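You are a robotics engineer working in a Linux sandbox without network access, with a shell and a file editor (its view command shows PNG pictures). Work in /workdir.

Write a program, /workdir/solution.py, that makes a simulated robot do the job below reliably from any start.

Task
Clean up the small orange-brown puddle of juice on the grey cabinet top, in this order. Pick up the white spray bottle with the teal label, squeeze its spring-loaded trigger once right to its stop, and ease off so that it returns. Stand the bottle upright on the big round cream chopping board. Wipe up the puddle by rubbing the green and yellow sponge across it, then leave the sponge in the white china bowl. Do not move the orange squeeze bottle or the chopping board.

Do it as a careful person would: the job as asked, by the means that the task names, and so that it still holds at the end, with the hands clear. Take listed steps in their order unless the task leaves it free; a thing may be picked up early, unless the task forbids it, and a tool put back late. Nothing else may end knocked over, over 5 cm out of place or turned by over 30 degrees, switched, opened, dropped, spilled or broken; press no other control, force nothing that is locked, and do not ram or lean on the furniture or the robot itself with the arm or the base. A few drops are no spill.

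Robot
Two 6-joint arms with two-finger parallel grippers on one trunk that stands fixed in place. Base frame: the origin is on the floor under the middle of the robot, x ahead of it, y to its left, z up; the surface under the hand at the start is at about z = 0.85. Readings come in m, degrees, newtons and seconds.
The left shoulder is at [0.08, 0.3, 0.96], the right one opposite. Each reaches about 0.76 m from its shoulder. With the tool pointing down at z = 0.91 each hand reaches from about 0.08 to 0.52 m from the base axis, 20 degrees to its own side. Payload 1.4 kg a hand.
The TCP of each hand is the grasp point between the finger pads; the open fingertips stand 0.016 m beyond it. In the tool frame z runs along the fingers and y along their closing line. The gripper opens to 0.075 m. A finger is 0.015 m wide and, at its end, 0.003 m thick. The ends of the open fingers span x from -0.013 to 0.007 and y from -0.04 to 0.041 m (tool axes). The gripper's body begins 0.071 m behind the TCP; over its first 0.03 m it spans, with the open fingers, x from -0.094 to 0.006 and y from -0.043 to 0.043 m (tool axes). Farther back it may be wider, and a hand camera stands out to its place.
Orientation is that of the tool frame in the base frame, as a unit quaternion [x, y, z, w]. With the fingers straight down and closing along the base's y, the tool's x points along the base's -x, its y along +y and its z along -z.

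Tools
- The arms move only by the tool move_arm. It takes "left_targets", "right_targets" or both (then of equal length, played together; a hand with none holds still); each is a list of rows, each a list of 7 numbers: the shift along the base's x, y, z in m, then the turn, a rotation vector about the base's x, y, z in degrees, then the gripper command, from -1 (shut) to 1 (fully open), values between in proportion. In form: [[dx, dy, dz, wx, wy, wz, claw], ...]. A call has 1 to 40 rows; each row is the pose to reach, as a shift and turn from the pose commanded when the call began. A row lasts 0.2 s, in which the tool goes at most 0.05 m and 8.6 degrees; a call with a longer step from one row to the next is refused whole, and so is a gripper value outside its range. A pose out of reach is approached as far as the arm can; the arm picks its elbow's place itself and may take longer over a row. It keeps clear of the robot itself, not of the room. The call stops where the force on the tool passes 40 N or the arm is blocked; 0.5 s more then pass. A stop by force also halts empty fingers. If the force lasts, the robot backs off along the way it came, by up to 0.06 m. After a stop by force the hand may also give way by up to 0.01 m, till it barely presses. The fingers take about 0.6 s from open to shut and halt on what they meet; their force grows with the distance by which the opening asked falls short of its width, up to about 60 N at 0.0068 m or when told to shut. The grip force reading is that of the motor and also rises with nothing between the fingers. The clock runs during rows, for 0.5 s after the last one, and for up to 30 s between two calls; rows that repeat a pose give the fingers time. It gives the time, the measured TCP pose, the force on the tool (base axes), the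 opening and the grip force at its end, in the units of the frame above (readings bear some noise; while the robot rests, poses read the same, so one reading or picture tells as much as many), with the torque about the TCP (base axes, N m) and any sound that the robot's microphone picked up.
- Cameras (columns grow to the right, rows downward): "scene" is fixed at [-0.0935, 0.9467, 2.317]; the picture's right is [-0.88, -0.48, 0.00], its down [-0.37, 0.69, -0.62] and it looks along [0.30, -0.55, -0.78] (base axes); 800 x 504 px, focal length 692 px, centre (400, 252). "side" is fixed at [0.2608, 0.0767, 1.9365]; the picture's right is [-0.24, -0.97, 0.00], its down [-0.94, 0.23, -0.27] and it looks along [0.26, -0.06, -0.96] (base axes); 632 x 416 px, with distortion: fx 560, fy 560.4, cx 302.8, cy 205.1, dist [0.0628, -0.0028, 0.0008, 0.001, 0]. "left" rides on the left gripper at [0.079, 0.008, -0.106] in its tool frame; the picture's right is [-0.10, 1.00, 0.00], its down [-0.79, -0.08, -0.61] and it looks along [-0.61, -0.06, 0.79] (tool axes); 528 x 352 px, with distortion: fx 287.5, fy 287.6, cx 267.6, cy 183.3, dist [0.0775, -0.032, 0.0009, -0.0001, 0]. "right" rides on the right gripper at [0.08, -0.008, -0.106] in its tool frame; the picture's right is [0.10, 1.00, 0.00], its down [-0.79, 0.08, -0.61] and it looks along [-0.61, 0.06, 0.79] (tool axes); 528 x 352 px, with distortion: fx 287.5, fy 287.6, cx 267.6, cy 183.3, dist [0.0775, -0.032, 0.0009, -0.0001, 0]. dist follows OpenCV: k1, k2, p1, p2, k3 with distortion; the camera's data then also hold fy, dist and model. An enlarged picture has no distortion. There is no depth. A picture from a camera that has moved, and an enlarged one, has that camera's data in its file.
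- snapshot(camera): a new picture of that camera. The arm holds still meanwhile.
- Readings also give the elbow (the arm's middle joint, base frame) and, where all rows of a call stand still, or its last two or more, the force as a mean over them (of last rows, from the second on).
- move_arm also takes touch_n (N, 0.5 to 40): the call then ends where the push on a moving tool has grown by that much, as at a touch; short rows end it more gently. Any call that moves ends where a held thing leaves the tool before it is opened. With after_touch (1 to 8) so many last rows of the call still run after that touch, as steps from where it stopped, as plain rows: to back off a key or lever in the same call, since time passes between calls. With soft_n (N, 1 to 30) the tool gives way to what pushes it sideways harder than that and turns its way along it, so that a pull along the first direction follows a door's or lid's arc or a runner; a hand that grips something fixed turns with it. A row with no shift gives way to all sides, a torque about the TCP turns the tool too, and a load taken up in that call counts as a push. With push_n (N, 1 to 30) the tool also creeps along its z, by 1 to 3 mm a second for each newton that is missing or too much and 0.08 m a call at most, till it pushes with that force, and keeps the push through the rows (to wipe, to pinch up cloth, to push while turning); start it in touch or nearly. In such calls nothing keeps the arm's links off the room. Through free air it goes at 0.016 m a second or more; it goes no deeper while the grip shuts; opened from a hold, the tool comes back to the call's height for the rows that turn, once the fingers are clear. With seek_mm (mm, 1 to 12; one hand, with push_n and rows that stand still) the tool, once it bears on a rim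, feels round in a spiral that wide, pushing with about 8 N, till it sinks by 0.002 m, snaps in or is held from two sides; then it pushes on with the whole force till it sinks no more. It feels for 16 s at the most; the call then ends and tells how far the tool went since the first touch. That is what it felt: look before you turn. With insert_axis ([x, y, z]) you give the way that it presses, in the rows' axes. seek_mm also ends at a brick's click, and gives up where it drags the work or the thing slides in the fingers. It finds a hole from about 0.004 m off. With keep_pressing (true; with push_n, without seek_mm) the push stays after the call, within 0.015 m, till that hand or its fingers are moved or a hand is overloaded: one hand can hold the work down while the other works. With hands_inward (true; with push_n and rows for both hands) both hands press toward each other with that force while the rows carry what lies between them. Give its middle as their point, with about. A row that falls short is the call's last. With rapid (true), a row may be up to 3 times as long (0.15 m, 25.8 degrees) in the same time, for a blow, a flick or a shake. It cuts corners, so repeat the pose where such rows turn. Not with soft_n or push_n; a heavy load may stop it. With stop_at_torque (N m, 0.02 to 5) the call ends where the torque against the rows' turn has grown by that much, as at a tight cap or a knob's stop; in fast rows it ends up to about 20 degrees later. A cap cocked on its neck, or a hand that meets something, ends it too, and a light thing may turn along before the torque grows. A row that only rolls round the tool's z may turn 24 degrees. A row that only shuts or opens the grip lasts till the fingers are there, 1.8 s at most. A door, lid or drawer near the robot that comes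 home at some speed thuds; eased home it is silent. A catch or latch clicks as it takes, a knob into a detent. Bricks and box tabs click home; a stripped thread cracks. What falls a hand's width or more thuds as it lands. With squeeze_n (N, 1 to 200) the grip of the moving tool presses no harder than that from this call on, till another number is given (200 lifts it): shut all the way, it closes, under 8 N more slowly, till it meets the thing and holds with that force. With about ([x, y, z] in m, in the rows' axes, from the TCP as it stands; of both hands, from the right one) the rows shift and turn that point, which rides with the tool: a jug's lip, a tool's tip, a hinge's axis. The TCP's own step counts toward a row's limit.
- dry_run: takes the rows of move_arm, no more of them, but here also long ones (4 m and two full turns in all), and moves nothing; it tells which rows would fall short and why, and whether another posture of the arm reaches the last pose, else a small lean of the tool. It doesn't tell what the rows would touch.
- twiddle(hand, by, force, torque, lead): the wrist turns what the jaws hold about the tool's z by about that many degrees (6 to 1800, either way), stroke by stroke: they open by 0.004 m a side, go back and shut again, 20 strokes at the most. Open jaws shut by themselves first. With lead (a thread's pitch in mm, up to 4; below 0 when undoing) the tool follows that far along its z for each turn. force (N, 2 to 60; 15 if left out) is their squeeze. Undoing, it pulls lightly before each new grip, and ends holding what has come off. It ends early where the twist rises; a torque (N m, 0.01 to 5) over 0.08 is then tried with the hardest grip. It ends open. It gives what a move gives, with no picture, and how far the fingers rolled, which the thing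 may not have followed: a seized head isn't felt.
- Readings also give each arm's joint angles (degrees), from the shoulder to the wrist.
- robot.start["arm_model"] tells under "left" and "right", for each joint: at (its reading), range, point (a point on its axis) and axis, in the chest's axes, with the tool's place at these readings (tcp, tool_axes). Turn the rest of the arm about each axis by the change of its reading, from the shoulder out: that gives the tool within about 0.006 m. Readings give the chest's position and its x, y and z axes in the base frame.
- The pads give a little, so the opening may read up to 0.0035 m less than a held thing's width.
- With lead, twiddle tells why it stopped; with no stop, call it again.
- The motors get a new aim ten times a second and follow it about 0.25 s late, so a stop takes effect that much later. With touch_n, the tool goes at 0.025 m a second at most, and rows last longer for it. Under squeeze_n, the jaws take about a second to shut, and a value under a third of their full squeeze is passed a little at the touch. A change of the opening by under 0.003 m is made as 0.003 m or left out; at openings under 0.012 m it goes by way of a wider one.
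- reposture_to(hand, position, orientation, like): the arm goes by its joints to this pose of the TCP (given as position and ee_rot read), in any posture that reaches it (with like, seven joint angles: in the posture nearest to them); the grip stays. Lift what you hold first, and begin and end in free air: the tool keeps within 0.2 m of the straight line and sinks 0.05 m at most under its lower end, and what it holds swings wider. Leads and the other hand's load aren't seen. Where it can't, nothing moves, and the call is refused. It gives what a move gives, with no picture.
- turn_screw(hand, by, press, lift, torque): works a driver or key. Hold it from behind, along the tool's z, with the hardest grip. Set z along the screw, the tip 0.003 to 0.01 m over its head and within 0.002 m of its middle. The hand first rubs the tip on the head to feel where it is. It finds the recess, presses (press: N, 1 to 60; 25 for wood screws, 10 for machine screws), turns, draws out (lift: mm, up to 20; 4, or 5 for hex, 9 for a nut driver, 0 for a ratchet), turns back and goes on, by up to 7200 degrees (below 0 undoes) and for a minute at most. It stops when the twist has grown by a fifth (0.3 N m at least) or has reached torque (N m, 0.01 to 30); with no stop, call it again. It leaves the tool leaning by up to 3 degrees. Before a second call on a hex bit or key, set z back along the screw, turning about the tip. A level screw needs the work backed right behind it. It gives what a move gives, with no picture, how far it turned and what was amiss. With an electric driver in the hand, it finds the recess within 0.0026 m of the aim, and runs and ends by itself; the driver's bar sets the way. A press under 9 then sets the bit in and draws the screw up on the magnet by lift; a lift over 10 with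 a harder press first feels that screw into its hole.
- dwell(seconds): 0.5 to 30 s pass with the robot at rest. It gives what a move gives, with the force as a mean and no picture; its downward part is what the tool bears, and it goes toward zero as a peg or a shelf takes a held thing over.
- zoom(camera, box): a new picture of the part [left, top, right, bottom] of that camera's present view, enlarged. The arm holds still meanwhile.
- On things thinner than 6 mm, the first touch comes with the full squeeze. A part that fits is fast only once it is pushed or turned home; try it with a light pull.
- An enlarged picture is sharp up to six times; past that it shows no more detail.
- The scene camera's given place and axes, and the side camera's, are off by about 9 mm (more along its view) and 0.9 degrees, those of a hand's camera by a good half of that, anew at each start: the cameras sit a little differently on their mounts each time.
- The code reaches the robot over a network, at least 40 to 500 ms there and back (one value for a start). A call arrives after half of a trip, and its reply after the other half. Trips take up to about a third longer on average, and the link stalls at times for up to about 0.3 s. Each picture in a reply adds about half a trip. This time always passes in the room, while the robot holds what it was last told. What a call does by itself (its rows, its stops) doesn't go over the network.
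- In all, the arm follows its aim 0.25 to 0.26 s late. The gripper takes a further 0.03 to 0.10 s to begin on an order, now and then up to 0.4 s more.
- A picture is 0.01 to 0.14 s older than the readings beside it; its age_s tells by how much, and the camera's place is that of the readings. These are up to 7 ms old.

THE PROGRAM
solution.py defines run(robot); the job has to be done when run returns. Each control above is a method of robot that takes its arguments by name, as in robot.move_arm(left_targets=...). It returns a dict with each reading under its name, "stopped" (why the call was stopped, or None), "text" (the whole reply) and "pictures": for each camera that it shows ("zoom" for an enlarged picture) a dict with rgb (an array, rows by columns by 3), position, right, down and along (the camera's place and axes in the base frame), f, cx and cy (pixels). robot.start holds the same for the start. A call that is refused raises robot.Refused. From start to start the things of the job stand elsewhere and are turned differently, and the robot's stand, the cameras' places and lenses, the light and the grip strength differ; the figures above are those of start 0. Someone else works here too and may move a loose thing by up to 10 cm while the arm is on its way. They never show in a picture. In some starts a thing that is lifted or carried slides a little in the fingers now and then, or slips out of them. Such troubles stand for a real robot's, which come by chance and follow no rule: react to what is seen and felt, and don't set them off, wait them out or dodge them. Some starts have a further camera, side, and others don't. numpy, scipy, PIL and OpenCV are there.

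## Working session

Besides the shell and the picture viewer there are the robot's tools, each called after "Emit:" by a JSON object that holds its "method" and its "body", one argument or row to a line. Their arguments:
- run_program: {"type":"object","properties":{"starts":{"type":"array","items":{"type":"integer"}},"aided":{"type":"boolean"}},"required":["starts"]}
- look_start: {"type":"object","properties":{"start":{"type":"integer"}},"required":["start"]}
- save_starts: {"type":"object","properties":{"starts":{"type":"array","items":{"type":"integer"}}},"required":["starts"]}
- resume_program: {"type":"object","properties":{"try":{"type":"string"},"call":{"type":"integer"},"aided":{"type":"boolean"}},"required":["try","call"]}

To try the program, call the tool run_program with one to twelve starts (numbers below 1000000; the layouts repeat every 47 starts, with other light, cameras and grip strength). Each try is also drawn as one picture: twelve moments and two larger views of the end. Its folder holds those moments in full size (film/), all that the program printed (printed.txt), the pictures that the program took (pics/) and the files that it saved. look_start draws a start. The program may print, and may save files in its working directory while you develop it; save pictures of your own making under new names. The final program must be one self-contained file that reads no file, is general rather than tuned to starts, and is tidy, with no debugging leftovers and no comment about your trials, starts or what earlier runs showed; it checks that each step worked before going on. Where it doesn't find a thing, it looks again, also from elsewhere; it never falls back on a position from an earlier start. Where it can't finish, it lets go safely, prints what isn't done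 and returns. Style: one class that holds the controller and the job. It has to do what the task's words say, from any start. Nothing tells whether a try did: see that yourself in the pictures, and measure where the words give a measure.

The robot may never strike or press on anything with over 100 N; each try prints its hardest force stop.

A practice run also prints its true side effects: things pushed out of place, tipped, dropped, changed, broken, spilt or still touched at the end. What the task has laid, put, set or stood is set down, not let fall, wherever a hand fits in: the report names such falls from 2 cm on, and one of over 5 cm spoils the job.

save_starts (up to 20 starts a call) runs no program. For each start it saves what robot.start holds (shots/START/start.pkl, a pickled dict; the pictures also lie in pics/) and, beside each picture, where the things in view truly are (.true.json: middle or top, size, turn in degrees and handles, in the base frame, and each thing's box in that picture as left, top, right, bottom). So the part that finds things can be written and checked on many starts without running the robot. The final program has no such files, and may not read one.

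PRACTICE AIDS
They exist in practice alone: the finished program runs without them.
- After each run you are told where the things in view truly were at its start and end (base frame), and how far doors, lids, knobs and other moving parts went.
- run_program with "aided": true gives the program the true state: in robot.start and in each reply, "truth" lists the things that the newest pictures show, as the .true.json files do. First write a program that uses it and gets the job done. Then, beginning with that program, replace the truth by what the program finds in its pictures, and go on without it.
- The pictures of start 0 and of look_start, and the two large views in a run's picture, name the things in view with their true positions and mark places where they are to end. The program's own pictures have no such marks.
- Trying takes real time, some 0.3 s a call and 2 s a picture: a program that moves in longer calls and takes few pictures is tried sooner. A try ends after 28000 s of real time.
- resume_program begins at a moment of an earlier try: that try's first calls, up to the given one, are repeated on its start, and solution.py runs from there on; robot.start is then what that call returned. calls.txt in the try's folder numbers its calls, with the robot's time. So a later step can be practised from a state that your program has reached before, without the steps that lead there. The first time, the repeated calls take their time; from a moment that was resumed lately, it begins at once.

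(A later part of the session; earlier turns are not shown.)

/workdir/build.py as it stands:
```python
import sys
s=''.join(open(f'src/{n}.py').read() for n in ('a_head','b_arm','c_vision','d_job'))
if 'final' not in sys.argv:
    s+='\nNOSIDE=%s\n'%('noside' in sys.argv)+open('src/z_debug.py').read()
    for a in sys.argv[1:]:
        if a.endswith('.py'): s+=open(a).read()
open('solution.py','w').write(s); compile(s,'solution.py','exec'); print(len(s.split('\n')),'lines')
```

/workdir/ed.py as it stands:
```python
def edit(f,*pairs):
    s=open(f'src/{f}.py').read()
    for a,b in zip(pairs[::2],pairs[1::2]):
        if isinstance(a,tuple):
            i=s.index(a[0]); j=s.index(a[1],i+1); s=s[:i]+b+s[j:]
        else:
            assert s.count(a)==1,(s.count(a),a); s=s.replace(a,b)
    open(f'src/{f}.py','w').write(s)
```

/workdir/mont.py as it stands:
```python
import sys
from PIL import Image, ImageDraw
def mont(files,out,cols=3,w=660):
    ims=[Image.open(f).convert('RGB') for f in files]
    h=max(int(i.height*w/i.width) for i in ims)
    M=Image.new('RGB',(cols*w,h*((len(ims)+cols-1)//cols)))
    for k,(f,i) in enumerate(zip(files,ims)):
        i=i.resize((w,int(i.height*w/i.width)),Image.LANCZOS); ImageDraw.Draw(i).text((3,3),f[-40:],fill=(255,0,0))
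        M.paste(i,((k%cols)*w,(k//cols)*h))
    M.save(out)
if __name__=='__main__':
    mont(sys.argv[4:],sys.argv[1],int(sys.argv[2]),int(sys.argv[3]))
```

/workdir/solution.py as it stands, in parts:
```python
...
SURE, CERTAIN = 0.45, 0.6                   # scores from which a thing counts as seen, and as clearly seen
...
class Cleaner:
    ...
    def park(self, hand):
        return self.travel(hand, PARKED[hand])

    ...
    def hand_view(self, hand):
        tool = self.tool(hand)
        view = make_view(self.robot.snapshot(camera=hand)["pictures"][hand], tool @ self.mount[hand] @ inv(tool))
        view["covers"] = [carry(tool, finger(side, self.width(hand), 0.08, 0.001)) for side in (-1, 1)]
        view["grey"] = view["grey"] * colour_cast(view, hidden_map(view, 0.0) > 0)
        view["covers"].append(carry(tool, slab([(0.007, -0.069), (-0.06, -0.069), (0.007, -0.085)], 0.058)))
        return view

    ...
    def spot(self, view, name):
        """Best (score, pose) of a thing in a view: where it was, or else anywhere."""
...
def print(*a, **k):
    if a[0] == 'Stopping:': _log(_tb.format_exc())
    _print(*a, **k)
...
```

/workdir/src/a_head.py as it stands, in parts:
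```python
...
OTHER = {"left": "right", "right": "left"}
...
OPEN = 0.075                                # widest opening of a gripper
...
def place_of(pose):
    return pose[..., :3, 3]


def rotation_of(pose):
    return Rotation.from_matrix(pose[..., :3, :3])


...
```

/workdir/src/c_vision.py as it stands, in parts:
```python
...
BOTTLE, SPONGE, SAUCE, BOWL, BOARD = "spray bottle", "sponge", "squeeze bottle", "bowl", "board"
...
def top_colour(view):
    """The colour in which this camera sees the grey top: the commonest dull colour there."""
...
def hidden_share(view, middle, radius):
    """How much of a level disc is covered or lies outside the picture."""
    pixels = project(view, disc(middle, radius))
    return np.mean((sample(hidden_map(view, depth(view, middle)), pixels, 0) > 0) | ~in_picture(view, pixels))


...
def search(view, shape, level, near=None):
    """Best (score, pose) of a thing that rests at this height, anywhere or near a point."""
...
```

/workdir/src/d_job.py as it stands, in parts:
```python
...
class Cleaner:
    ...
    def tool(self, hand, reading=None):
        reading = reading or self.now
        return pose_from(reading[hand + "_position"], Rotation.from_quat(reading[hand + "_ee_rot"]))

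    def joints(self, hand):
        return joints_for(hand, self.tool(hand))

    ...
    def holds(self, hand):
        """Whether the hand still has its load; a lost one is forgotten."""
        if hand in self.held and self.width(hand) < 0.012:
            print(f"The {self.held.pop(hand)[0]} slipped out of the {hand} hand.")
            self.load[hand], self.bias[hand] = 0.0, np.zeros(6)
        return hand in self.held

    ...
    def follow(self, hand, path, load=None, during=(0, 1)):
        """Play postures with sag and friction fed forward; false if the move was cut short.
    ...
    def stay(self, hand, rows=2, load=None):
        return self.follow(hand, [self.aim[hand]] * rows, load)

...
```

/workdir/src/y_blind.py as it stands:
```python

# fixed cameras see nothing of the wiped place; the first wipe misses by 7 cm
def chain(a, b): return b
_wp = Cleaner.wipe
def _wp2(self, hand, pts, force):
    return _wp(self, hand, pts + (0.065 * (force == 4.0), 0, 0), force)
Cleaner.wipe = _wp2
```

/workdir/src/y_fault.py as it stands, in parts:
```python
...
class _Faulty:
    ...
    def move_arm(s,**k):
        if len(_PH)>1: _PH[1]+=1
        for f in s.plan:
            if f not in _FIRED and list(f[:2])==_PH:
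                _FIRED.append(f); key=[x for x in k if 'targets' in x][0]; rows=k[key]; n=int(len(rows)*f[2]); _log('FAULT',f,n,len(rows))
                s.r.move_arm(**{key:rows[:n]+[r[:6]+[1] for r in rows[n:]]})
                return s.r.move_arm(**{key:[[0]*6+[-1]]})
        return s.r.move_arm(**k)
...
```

View /workdir/v/a.png

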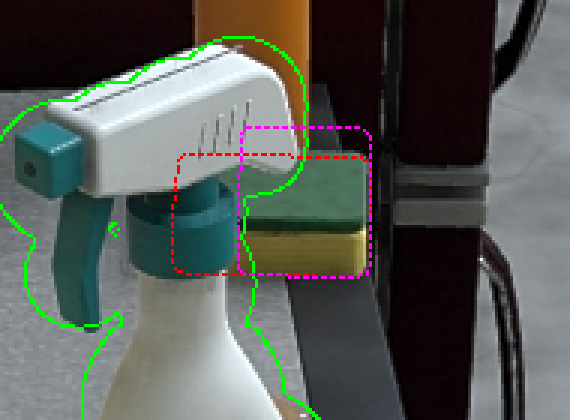

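```bash
cd /workdir && python - <<'E'
from ed import edit
edit('d_job',"hidden_share(view, place_of(pose), 0.05), 0.45, 0.12)","hidden_share(view, place_of(pose), 0.06), 0.4, 0.12)",
('        start, had_load, resting =','    def follow('),
'''        start, had_load, resting = self.command[hand], hand in self.held, self.tool(OTHER[hand])
        rows = np.column_stack([place_of(poses) - place_of(start),
                                (rotation_of(poses) * rotation_of(start).inv()).as_rotvec(degrees=True),
                                np.full(len(poses), 2 * self.opening[hand] / OPEN - 1)])
        self.now = self.robot.move_arm(**{hand + "_targets": rows.tolist()}, **options)
        stopped, short = self.now["stopped"], re.search(r"out of reach.*?row (\\d+)", self.now["text"])
        self.command[hand] = poses[int(short[1]) - 1 if short else -1]
        if stopped:
            self.command = {hand: self.tool(hand), OTHER[hand]: resting}
        if stopped or (short and len(poses) > STILL_ROWS):
            self.aim[hand] = self.joints(hand)
        return self.holds(hand) == had_load and not stopped and not short

''',
'''    def stay(self, hand, rows=2, load=None):
        return self.follow(hand, [self.aim[hand]] * rows, load)''','''    def stay(self, hand, load=None):
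        return self.follow(hand, [self.aim[hand]] * STILL_ROWS, load)''',
"np.array([self.command[hand]] * 2)","np.array([self.command[hand]] * STILL_ROWS)",
"BACK = np.array(","STILL_ROWS = 2                              # length of a call in which the tool stays where it is\nBACK = np.array(",
"        wet, rounds = None, 0\n","        wet, rounds = None, 0\n")
E
grep -n "stay(" src/d_job.py | cut -c1-120; python build.py noside src/y_blind.py; timeout 500 python sim.py q 0:20 | head -10 | cut -c1-250
```

```text
113:    def stay(self, hand, load=None):
131:            if not self.stay(hand):
140:            return self.stay(hand)
778:                and self.line(hand, start, 0.007) and self.stay(hand, load=-force) and self.follow(hand, path))
779:        self.stay(hand, load=0.0)
1648 lines
```

Emit:
{"method": "run_program", "body": {
  "starts": [61,66,5,65],
  "aided": true
}}

```text
start 61: the program ran to its end; ended at 215 s after 99 calls; force stops 0; side effects: none; picture: runs/022_start61/film.png
truly, at the start (base frame, m): spray bottle middle [0.695, -0.046, 0.985], turned -168.0 degrees; spray bottle trigger middle [0.731, -0.038, 1.075], turned to -0.0 degrees (shut 0.0, open 20.0); chopping board middle [0.636, 0.255, 0.858], turned -78.0 degrees; sponge middle [0.532, -0.175, 0.867]; china bowl middle [0.738, -0.22, 0.878], turned 108.0 degrees; chilli squeeze bottle middle [0.532, -0.257, 0.956], turned 174.0 degrees; cabinet drawer middle [0.599, 0.283, 0.688], slid to 0.0 (shut 0.0, open 0.26); sink scraper middle [0.678, 0.546, 0.859], turned -88.0 degrees; freezer door middle [0.387, -0.615, 1.005], turned to 0.0 degrees (shut 0.0, open 110.0); tall cabinet door middle [0.494, -0.121, 0.466], turned to 0.0 degrees (shut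 0.0, open 88.0)
truly, at the end (base frame, m): spray bottle middle [0.578, 0.198, 1.001], turned -139.0 degrees; spray bottle trigger middle [0.605, 0.222, 1.092], turned to -0.0 degrees (shut 0.0, open 20.0); chopping board middle [0.636, 0.255, 0.858], turned -78.0 degrees; sponge middle [0.74, -0.224, 0.877]; china bowl middle [0.738, -0.22, 0.878], turned 108.0 degrees; chilli squeeze bottle middle [0.532, -0.257, 0.956], turned 174.0 degrees; spice jar middle [0.513, -0.428, 1.28], turned -118.0 degrees; spice jar middle [0.565, -0.396, 1.278], turned -115.0 degrees; freezer door middle [0.387, -0.615, 1.005], turned to 0.0 degrees (shut 0.0, open 110.0); spice jar middle [0.492, -0.49, 1.278], turned -132.0 degrees; spice jar lid middle [0.565, -0.396, 1.323], turned -115.0 degrees; spice jar middle [0.62, -0.433, 1.284], turned -110.0 degrees
truly, parts that move: spray bottle trigger turns from 0 (shut) to 20 (open) degrees: -0 at the start, -0 to 20 on the way, -0 at the end; cabinet drawer slides from 0 (shut) to 260 (open) mm: 0 at the start, 0 to 0 on the way, 0 at the end; freezer door turns from 0 (shut) to 110 (open) degrees: 0 at the start, 0 to 0 on the way, 0 at the end; tall cabinet door turns from 0 (shut) to 88 (open) degrees: 0 at the start, 0 to 0 on the way, 0 at the end
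The job is done.

start 66: the program ran to its end; ended at 227 s after 97 calls; force stops 0; side effects: none; picture: runs/022_start66/film.png
truly, at the start (base frame, m): spray bottle middle [0.697, -0.077, 0.985], turned 129.0 degrees; spray bottle trigger middle [0.72, -0.105, 1.075], turned to -0.0 degrees (shut 0.0, open 20.0); chopping board middle [0.635, 0.185, 0.858], turned -90.0 degrees; sponge middle [0.529, -0.207, 0.867]; china bowl middle [0.713, -0.32, 0.878], turned 90.0 degrees; chilli squeeze bottle middle [0.52, -0.304, 0.956], turned -86.0 degrees; cabinet drawer middle [0.599, 0.233, 0.688], slid to 0.0 (shut 0.0, open 0.26); sink scraper middle [0.678, 0.496, 0.859], turned -88.0 degrees; freezer door middle [0.387, -0.665, 1.005], turned to 0.0 degrees (shut 0.0, open 110.0)
truly, at the end (base frame, m): spray bottle middle [0.635, 0.172, 1.001], turned 149.0 degrees; spray bottle trigger middle [0.666, 0.154, 1.092], turned to -0.0 degrees (shut 0.0, open 20.0); chopping board middle [0.635, 0.185, 0.858], turned -90.0 degrees; sponge middle [0.716, -0.319, 0.876]; china bowl middle [0.713, -0.32, 0.878], turned 90.0 degrees; chilli squeeze bottle middle [0.52, -0.304, 0.956], turned -86.0 degrees; spice jar middle [0.513, -0.478, 1.28], turned -118.0 degrees; spice jar middle [0.565, -0.446, 1.278], turned -115.0 degrees; spice jar lid middle [0.513, -0.478, 1.327], turned -118.0 degrees; spice jar middle [0.492, -0.54, 1.278], turned -132.0 degrees; spice jar lid middle [0.565, -0.446, 1.323], turned -115.0 degrees
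truly, parts that move: spray bottle trigger turns from 0 (shut) to 20 (open) degrees: -0 at the start, -0 to 20 on the way, -0 at the end; cabinet drawer slides from 0 (shut) to 260 (open) mm: 0 at the start, 0 to 0 on the way, 0 at the end; freezer door turns from 0 (shut) to 110 (open) degrees: 0 at the start, 0 to 0 on the way, 0 at the end; tall cabinet door turns from 0 (shut) to 88 (open) degrees: 0 at the start, 0 to 0 on the way, 0 at the end
The job is done.

start 5: the program ran to its end; ended at 208 s after 112 calls; force stops 0; side effects: none; picture: runs/022_start5/film.png
truly, at the start (base frame, m): spray bottle middle [0.686, -0.057, 0.985], turned -153.0 degrees; spray bottle trigger middle [0.719, -0.041, 1.075], turned to -0.0 degrees (shut 0.0, open 20.0); chopping board middle [0.669, 0.189, 0.858], turned 88.0 degrees; sponge middle [0.552, -0.219, 0.866]; china bowl middle [0.748, -0.325, 0.878], turned 91.0 degrees; chilli squeeze bottle middle [0.521, -0.358, 0.956], turned 79.0 degrees; cabinet drawer middle [0.599, 0.233, 0.688], slid to 0.0 (shut 0.0, open 0.26); sink scraper middle [0.678, 0.496, 0.859], turned -88.0 degrees; freezer door middle [0.387, -0.665, 1.005], turned to 0.0 degrees (shut 0.0, open 110.0)
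truly, at the end (base frame, m): spray bottle middle [0.615, 0.157, 1.001], turned -139.0 degrees; spray bottle trigger middle [0.643, 0.181, 1.092], turned to -0.0 degrees (shut 0.0, open 20.0); chopping board middle [0.669, 0.189, 0.858], turned 88.0 degrees; sponge middle [0.752, -0.327, 0.876]; china bowl middle [0.748, -0.325, 0.878], turned 91.0 degrees; chilli squeeze bottle middle [0.521, -0.358, 0.956], turned 79.0 degrees; spice jar middle [0.513, -0.478, 1.28], turned -118.0 degrees; spice jar middle [0.565, -0.446, 1.278], turned -115.0 degrees; spice jar lid middle [0.513, -0.478, 1.327], turned -118.0 degrees; spice jar middle [0.492, -0.54, 1.278], turned -132.0 degrees; spice jar lid middle [0.565, -0.446, 1.323], turned -115.0 degrees
truly, parts that move: spray bottle trigger turns from 0 (shut) to 20 (open) degrees: -0 at the start, -0 to 20 on the way, -0 at the end; cabinet drawer slides from 0 (shut) to 260 (open) mm: 0 at the start, 0 to 0 on the way, 0 at the end; freezer door turns from 0 (shut) to 110 (open) degrees: 0 at the start, 0 to 0 on the way, 0 at the end; tall cabinet door turns from 0 (shut) to 88 (open) degrees: 0 at the start, 0 to 0 on the way, 0 at the end
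The job is done.

start 65: the program ran to its end; ended at 306 s after 123 calls; force stops 0; side effects: none; picture: runs/022_start65/film.png
truly, at the start (base frame, m): spray bottle middle [0.69, -0.091, 0.985], turned 45.0 degrees; spray bottle trigger middle [0.664, -0.116, 1.075], turned to -0.0 degrees (shut 0.0, open 20.0); chopping board middle [0.701, 0.207, 0.858], turned 80.0 degrees; sponge middle [0.565, -0.21, 0.866]; china bowl middle [0.699, -0.253, 0.878], turned -177.0 degrees; chilli squeeze bottle middle [0.522, -0.31, 0.956], turned -159.0 degrees; cabinet drawer middle [0.599, 0.233, 0.688], slid to 0.0 (shut 0.0, open 0.26); sink scraper middle [0.678, 0.496, 0.859], turned -88.0 degrees; freezer door middle [0.387, -0.665, 1.005], turned to 0.0 degrees (shut 0.0, open 110.0)
truly, at the end (base frame, m): spray bottle middle [0.631, 0.13, 1.001], turned 38.0 degrees; spray bottle trigger middle [0.603, 0.107, 1.091], turned to -0.0 degrees (shut 0.0, open 20.0); chopping board middle [0.701, 0.207, 0.858], turned 80.0 degrees; sponge middle [0.701, -0.255, 0.875]; china bowl middle [0.699, -0.253, 0.878], turned -177.0 degrees; chilli squeeze bottle middle [0.522, -0.31, 0.956], turned -159.0 degrees; spice jar middle [0.513, -0.478, 1.28], turned -118.0 degrees; spice jar middle [0.565, -0.446, 1.278], turned -115.0 degrees; spice jar lid middle [0.513, -0.478, 1.327], turned -118.0 degrees; spice jar middle [0.492, -0.54, 1.278], turned -132.0 degrees; spice jar lid middle [0.565, -0.446, 1.323], turned -115.0 degrees
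truly, parts that move: spray bottle trigger turns from 0 (shut) to 20 (open) degrees: -0 at the start, -0 to 20 on the way, -0 at the end; cabinet drawer slides from 0 (shut) to 260 (open) mm: 0 at the start, 0 to 0 on the way, 0 at the end; freezer door turns from 0 (shut) to 110 (open) degrees: 0 at the start, 0 to 0 on the way, 0 at the end; tall cabinet door turns from 0 (shut) to 88 (open) degrees: 0 at the start, 0 to 0 on the way, 0 at the end
The job is done.
```

```bash
cd /workdir && for s in 61 66 5 65; do echo == $s; sed -n '/> pick_sponge/,$p' runs/022_start$s/log.txt | grep "wetview\|juice_left\|spot sponge\|spot board\|realign \[\|> wipe\|> pick" | sed 's/TRUE.*yaw/T/; s/ top.*//; s/ tilt.*//' | cut -c1-100; done; python mont.py v/a.png 4 450 $(for s in 61 66 5 65; do ls runs/022_start$s/wet_*.png | head -5; done)
```

```text
== 61
 45 > pick_sponge right
 46  < spot sponge = (0,<0.5009 -0.1835 0.8660 o 83 0 0>) T 173
 47  < spot sponge = (0,<0.5174 -0.1706 0.8660 o 173 0 0>) T 173
 50  < spot board = (0.3397,<0.6540 0.2712 0.8500 o -4 0 0>) T -78.0
 50  < spot sponge = (0.9454,<0.5478 -0.1667 0.8660 o 172 0 0>) T 173
 53  < spot sponge = (0,<0.5180 -0.1701 0.8660 o -6 0 0>) T 173
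 65 > wipe right arr(404, 3) 4
 77  < spot board = (0.6287,<0.6357 0.2425 0.8500 o -2 0 0>) T -78.0
 77  wetview seen 1.00 max 1.00 [174.58  167.694 166.114]
 77 < juice_left = arr(201, 3) 
 77 > wipe right arr(201, 3) 5
 89  < spot board = (0.3971,<0.5853 0.2994 0.8500 o -5 0 0>) T -78.0
 89  wetview seen 1.00 max 0.00 [104.421 101.003  95.626]
 89 < juice_left = [] 
== 66
 50 > pick_sponge right
 51  < spot sponge = (0.8654,<0.5341 -0.2111 0.8660 o 13 0 0>) T 11
 54  < spot sponge = (0.8604,<0.5364 -0.2092 0.8660 o 12 0 0>) T 11
 61  > realign [-0.009  0.007  0.01 ]
 63 > wipe right arr(379, 3) 4
 75  < spot board = (0.8344,<0.6286 0.1699 0.8500 o -0 0 0>) T -90.0
 75  wetview seen 1.00 max 1.00 [124.914 128.761 135.86 ]
 75 < juice_left = arr(243, 3) 
 75 > wipe right arr(243, 3) 5
 87  < spot board = (0.8039,<0.6281 0.1701 0.8500 o -2 0 0>) T -90.0
 87  wetview seen 1.00 max 0.00 [148.619 153.623 161.264]
 87 < juice_left = [] 
== 5
 52 > pick_sponge right
 53  < spot sponge = (0.845,<0.5686 -0.2227 0.8660 o 127 0 0>) T 125
 56  < spot sponge = (0.8232,<0.5691 -0.2220 0.8660 o 126 0 0>) T 125
 67  > realign [-0.02   0.005 -0.002]
 69 > wipe right arr(407, 3) 4
 81  < spot board = (0.6654,<0.6626 0.1775 0.8500 o 4 0 0>) T 88.0
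 81  wetview seen 0.96 max 1.00 [164.198 152.71  146.457]
 84  < spot board = (0.6499,<0.6619 0.1778 0.8500 o -1 0 0>) T 88.0
 84  wetview seen 1.00 max 1.00 [172.916 160.881 154.413]
 84 < juice_left = arr(245, 3) 
 84 > wipe right arr(245, 3) 5
 96  < spot board = (0.6645,<0.6618 0.1772 0.8500 o 3 0 0>) T 88.0
 96  wetview seen 0.94 max 0.00 [157.969 147.015 141.118]
 99  < spot board = (0.655,<0.6617 0.1775 0.8500 o 1 0 0>) T 88.0
 99  wetview seen 1.00 max 0.05 [168.582 156.837 150.649]
 99 < juice_left = [] 
== 65
 48 > pick_sponge right
 49  < spot sponge = (0.692,<0.5684 -0.2015 0.8660 o 90 0 0>) T 90
 52  < spot sponge = (0.5403,<0.5686 -0.2017 0.8660 o 90 0 0>) T 90
 61  > realign [ 0    -0.008 -0.001]
 63 > wipe right arr(374, 3) 4
 74  < spot board = (0.3204,<0.6872 0.1997 0.8500 o 3 0 0>) T 80.0
 74  wetview seen 0.90 max 1.00 [201.453 187.532 175.368]
 77  < spot board = (0.2088,<0.6509 0.1660 0.8500 o -1 0 0>) T 80.0
 77  wetview seen 0.98 max 1.00 [188.546 176.693 166.554]
 77 < juice_left = arr(779, 3) 
 77 > wipe right arr(779, 3) 5
 89  < spot board = (0.2607,<0.6442 0.1717 0.8500 o -1 0 0>) T 80.0
 89  wetview seen 0.77 max 0.00 [189.724 178.02  168.563]
 92  < spot board = (0.5739,<0.6869 0.1989 0.8500 o 2 0 0>) T 80.0
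 92  wetview seen 0.82 max 0.00 [172.543 161.889 153.157]
 95  < spot board = (0.1988,<0.6300 0.1994 0.8500 o 1 0 0>) T 80.0
 95  wetview seen 0.82 max 0.00 [197.335 185.364 175.236]
 95 < juice_left = arr(374, 3) 
 95 > wipe right arr(374, 3) 6
107  < spot board = (0.1646,<0.6869 0.1704 0.8500 o 3 0 0>) T 80.0
107  wetview seen 0.84 max 0.00 [202.873 190.423 180.175]
110  < spot board = (0.6377,<0.6863 0.1995 0.8500 o -0 0 0>) T 80.0
110  wetview seen 0.70 max 0.00 [177.969 167.022 157.873]
113  < spot board = (0.2066,<0.6412 0.1787 0.8500 o 5 0 0>) T 80.0
113  wetview seen 0.88 max 0.00 [195.468 183.544 174.174]
113 < juice_left = [] 
```

View /workdir/v/a.png

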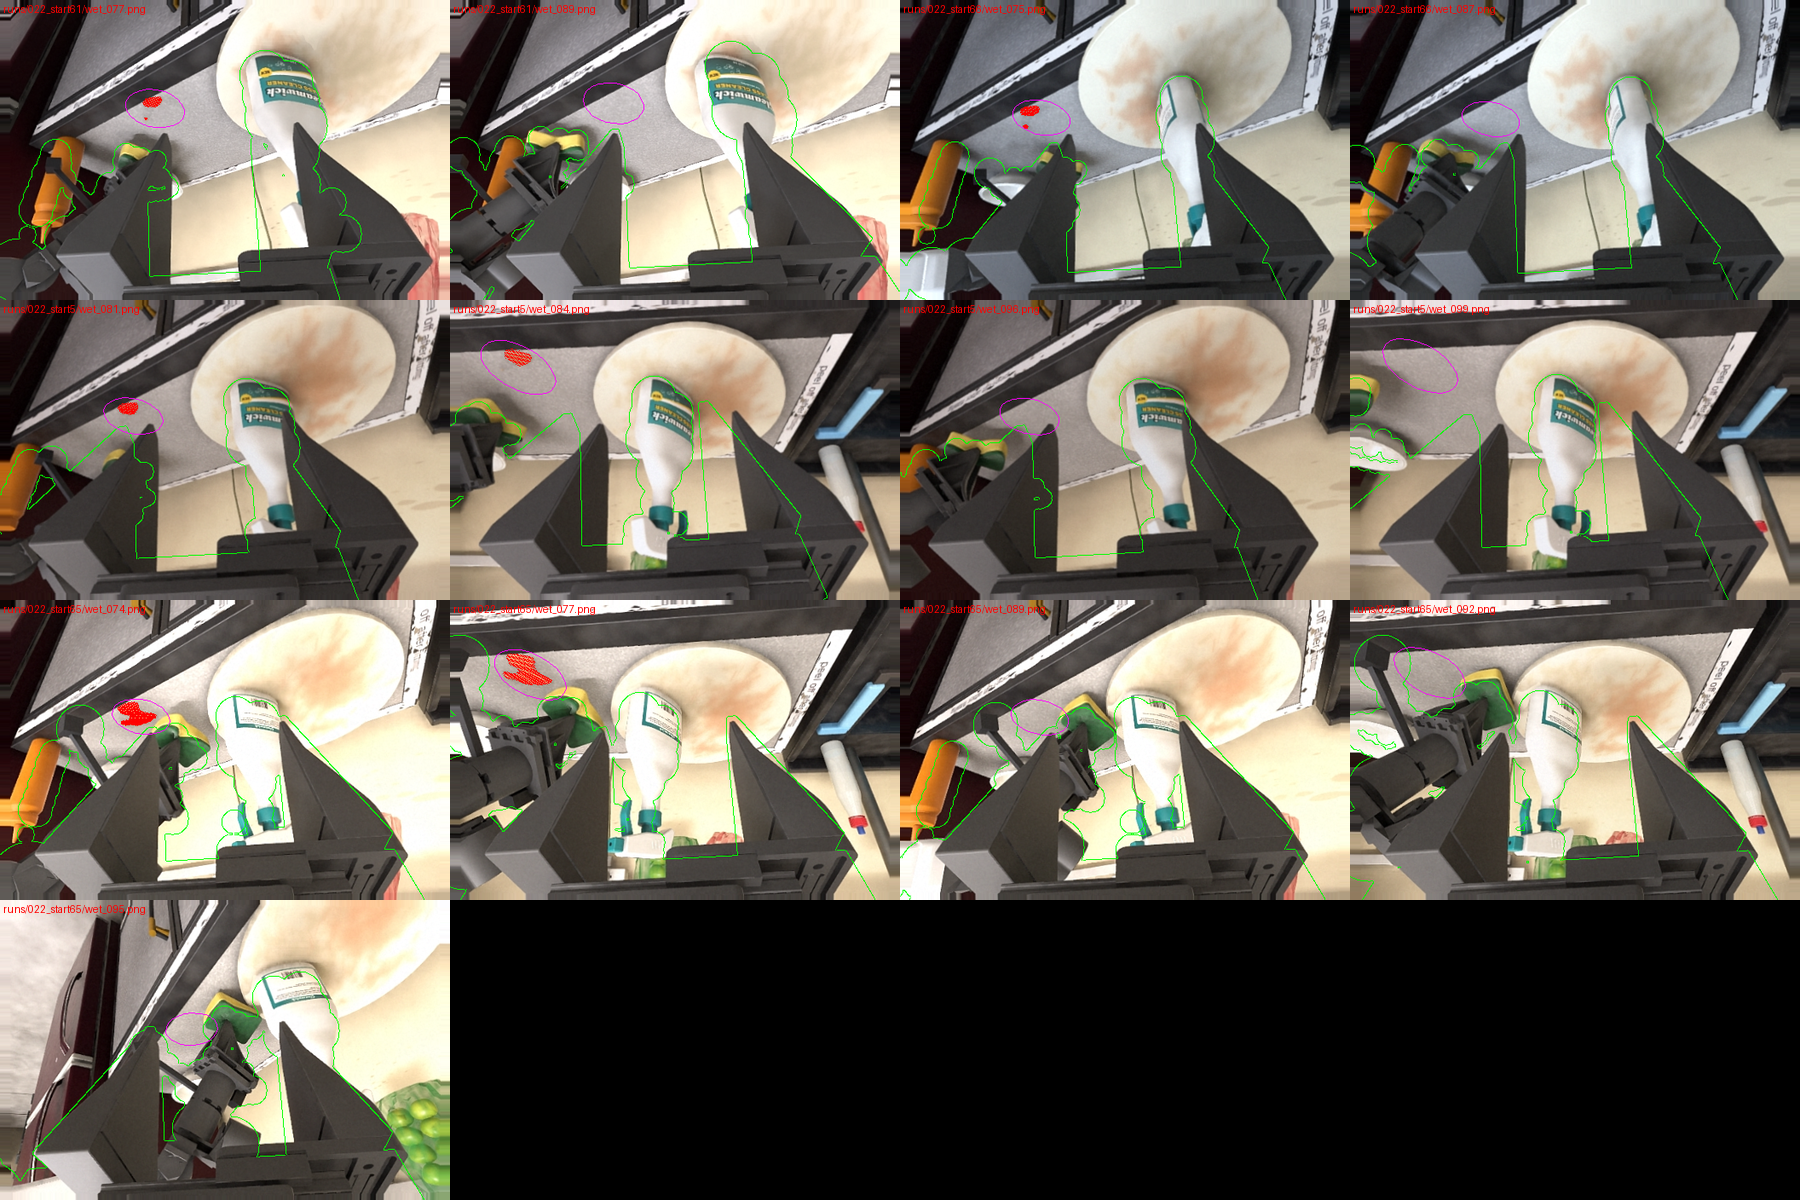

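```bash
cd /workdir && python - <<'E'
from ed import edit
edit('d_job',
'''                view = self.hand_view(hand)
                view.update(grey=top_colour(view), arms=[OTHER[hand]])
                self.park(hand)
                score, board = self.spot(view, BOARD)
                if score > CERTAIN and BOARD in self.things:
                    view["place"] += place_of(self.things[BOARD]) - place_of(board)
                yield view
''','''                view = self.hand_view(hand)
                self.park(hand)
                yield dict(view, grey=top_colour(view), arms=[OTHER[hand]])
''')
E
python build.py final; awk 'length>120' solution.py; python -m pyflakes solution.py 2>&1 | head; python - <<'E'
import re
s=open('solution.py').read()
names=set(re.findall(r'^\s*def (\w+)',s,re.M))|set(re.findall(r'\b([A-Z][A-Z_]{2,})\b',s))
print([n for n in names if len(re.findall(r'\b'+n+r'\b',s))<2]); print(re.findall(r'.*(?:open\(|truth|import os|pickle).*',s))
E
cat src/b_arm.py; sed -n '/^def finger_shift/,/^def juice_on_top/p' src/c_vision.py; cp -r src old/src_023
```

```text
1530 lines
python3.13: No module named pyflakes
['MORPH_CLOSE', 'BORDER_REPLICATE', 'INTER_LINEAR', 'run', 'CC_STAT_AREA', '__init__']
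[]
# ---------------------------------------------------------------- the arms

# Joints: swing, shoulder, elbow, wrist pitch, wrist yaw, wrist roll.
BASES = {"left": np.array([0.06, 0.3, 0.96]), "right": np.array([0.06, -0.3, 0.96])}
UPPER_ARM, FOREARM, WRIST, TOOL = 0.264, np.array([-0.06, 0.0, 0.245]), 0.074, np.array([0.044, 0.0, 0.1663])
LOWEST = np.array([-100.0, -86.0, 25.0, -87.0, -87.0, -116.0])
HIGHEST = np.array([100.0, 116.0, 172.0, 87.0, 87.0, 116.0])
STIFFNESS = np.radians([80.0, 80.0, 80.0, 10.0, 10.0, 10.0])    # N m for each degree of deflection
FRICTION = np.array([0.2, 0.6, 0.55, 0.4, 0.25, 0.25])          # degrees by which a joint trails

# Spheres (x, y, z, radius) that cover the upper arm, forearm, wrist and gripper, each in its frame.
LINK_SPHERES = [
    [(0, 0, z, 0.04) for z in (0.07, 0.12, 0.17, 0.22)],
    [(0, 0, 0, 0.045), (-0.035, 0, 0.03, 0.04)] + [(-0.06, 0, z, 0.032) for z in (0.07, 0.11, 0.15, 0.2)],
    [(0, 0, 0, 0.04), (-0.045, 0, 0.03, 0.035), (-0.057, 0, 0.074, 0.038)],
    [(-0.044, 0, z, 0.033) for z in (-0.11, -0.14, -0.17)]
    + [(x, y, -0.08, 0.019) for x in (-0.01, -0.044, -0.078) for y in (-0.04, 0, 0.04)]
    + [(x, 0, -0.12, 0.014) for x in (0.0, 0.025, 0.05)] + [(0.085, 0, -0.118, 0.025)]]
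FROM_WRIST = slice(len(LINK_SPHERES[0]) + len(LINK_SPHERES[1]), None)
FINGER_SPHERES = [(0, 0.002, 0.01, 0.007), (-0.001, 0.004, -0.006, 0.008), (-0.018, 0.004, -0.006, 0.008),
                  (-0.003, 0.006, -0.027, 0.01), (-0.036, 0.006, -0.027, 0.01),
                  (-0.005, 0.008, -0.05, 0.012), (-0.032, 0.008, -0.05, 0.012), (-0.06, 0.008, -0.05, 0.012)]


def link_poses(hand, joints):
    swing, shoulder, elbow, pitch, yaw, roll = np.moveaxis(joints, -1, 0)
    upper = shift(*BASES[hand]) @ turn(Z, swing) @ shift(0.02) @ turn(Y, shoulder)
    fore = upper @ shift(z=UPPER_ARM) @ turn(Y, elbow)
    wrist = fore @ shift(*FOREARM) @ turn(Y, pitch)
    return upper, fore, wrist, wrist @ shift(z=WRIST) @ turn(X, yaw) @ turn(Z, roll) @ shift(*TOOL)


def tool_pose(hand, joints):
    return link_poses(hand, joints)[-1]


def joints_for(hand, tool):
    """Joint angles for tool poses; out of reach, the elbow comes out beyond its limit."""
    x, y, z = np.moveaxis(carry(tool, -TOOL) - BASES[hand], -1, 0)
    swing = np.arctan2(y, x)
    local = turn(Z, -np.degrees(swing)) @ tool
    pitch = np.arctan2(local[..., 0, 2], local[..., 2, 2]) % (2 * np.pi)
    out, up = np.hypot(x, y) - 0.02 - WRIST * np.sin(pitch), z - WRIST * np.cos(pitch)
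    fore = norm(FOREARM)
    bend = np.arccos(np.clip((out ** 2 + up ** 2 - UPPER_ARM ** 2 - fore ** 2) / (2 * UPPER_ARM * fore), -1, 1))
    shoulder = np.arctan2(out, up) - np.arctan2(fore * np.sin(bend), UPPER_ARM + fore * np.cos(bend))
    elbow = bend - np.arctan2(FOREARM[0], FOREARM[2])
    yaw, roll = -np.arcsin(np.clip(local[..., 1, 2], -1, 1)), np.arctan2(local[..., 1, 0], local[..., 1, 1])
    return np.degrees(np.stack([swing, shoulder, elbow, pitch - shoulder - elbow, yaw, roll], axis=-1))


def sag(hand, joints, load):
    """Extra command with which the soft joints bear a downward force at the TCP."""
    nudged = tool_pose(hand, joints[..., None, :] + 0.01 * np.eye(6))[..., 2, 3]
    lever = (nudged - tool_pose(hand, joints)[..., None, 2, 3]) / np.radians(0.01)
    return lever * np.asarray(load)[..., None] / STIFFNESS


def slack(joints):
    """Degrees left to the nearest joint limit."""
    return np.minimum(joints - LOWEST, HIGHEST - joints).min(axis=-1)


def within_limits(joints, give):
    """Postures kept to the limits, the elbow's widened by `give`; a stretched arm is drawn in along its line."""
    over = np.maximum(LOWEST[2] - give - joints[..., 2:3], 0)
    return np.clip(joints + over * (0, -0.49, 1, -0.51, 0, 0), LOWEST - (0, 0, give, 0, 0, 0), HIGHEST)


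def strain(joints):
    """Cost of a posture: it grows near the joint limits and as the arm stretches."""
    cost = ramp(slack(joints), 12, 0) ** 2 + ramp(joints[..., 2], 60, 25) ** 2
    return np.where(slack(joints) < 0, np.inf, cost)


def arm_spheres(hand, joints, opening=OPEN, held=()):
    """Centres and radii of the spheres that cover an arm and what it holds."""
    fingers = [(x, side * (opening / 2 + y), z, r) for x, y, z, r in FINGER_SPHERES for side in (-1, 1)]
    groups = [np.array(group) for group in LINK_SPHERES[:3] + [LINK_SPHERES[3] + fingers + list(held)]]
    centres = [carry(pose, group[:, :3]) for pose, group in zip(link_poses(hand, joints), groups)]
    return np.concatenate(centres, axis=-2), np.vstack(groups)[:, 3]


def solid_distance(solid, points):
    """Signed distance to a solid (pose, half sizes, radius of its upright edges)."""
    pose, half, corner = solid
    x, y, z = np.moveaxis(np.abs((points - place_of(pose)) @ pose[:3, :3]) - half, -1, 0)

    def joined(a, b):
        return np.sqrt(np.maximum(a, 0) ** 2 + np.maximum(b, 0) ** 2) + np.minimum(np.maximum(a, b), 0)

    return joined(joined(x + corner, y + corner) - corner, z)


def sphere_gap(first, second):
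    """Smallest gap between two sets of spheres."""
    (a, a_radii), (b, b_radii) = first, second
    squares = (a ** 2).sum(-1)[..., None] + (b ** 2).sum(-1)[..., None, :] - 2 * a @ np.swapaxes(b, -1, -2)
    return (np.sqrt(np.maximum(squares, 0)) - a_radii[:, None] - b_radii).min(axis=(-1, -2))


def block(low, high):
    low, high = np.array(low), np.array(high)
    return shift(*(low + high) / 2), (high - low) / 2, 0.0


def finger_shift(view):
    """Best (score, shift) that lays the open fingers on the edges in a view, given in the tool frame."""
    ends = np.array([pair for edge in FINGER_EDGES for pair in zip(edge, edge[1:])])
    ends = np.vstack([ends, ends * (1, -1, 1)])
    points = np.linspace(ends[:, 0], ends[:, 1], 10, endpoint=False)
    along = np.diff(project(view, ends), axis=1)[:, 0]
    along /= norm(along, axis=1, keepdims=True)
    best = np.zeros(3)
    for step, count, blur in ((0.0012, 13, 1.8), (0.0003, 7, 1.0)):
        grid = np.column_stack(combinations(*[np.arange(-count, count + 1)] * 3))
        shifts = best + grid * (step, step, 2 * step) @ view["axes"]
        down, right = np.gradient(np.log(cv2.GaussianBlur(view["rgb"].mean(axis=2), (0, 0), blur) + 20))
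        pixels, steepness = project(view, points + shifts[:, None, None]), np.hypot(down, right) + 0.04
        across = sample(right / steepness, pixels) * along[:, 1] - sample(down / steepness, pixels) * along[:, 0]
        scores = (across ** 2).mean(axis=(1, 2))
        best = shifts[scores.argmax()]
    return scores.max(), best


def juice_on_top(view, grid):
```

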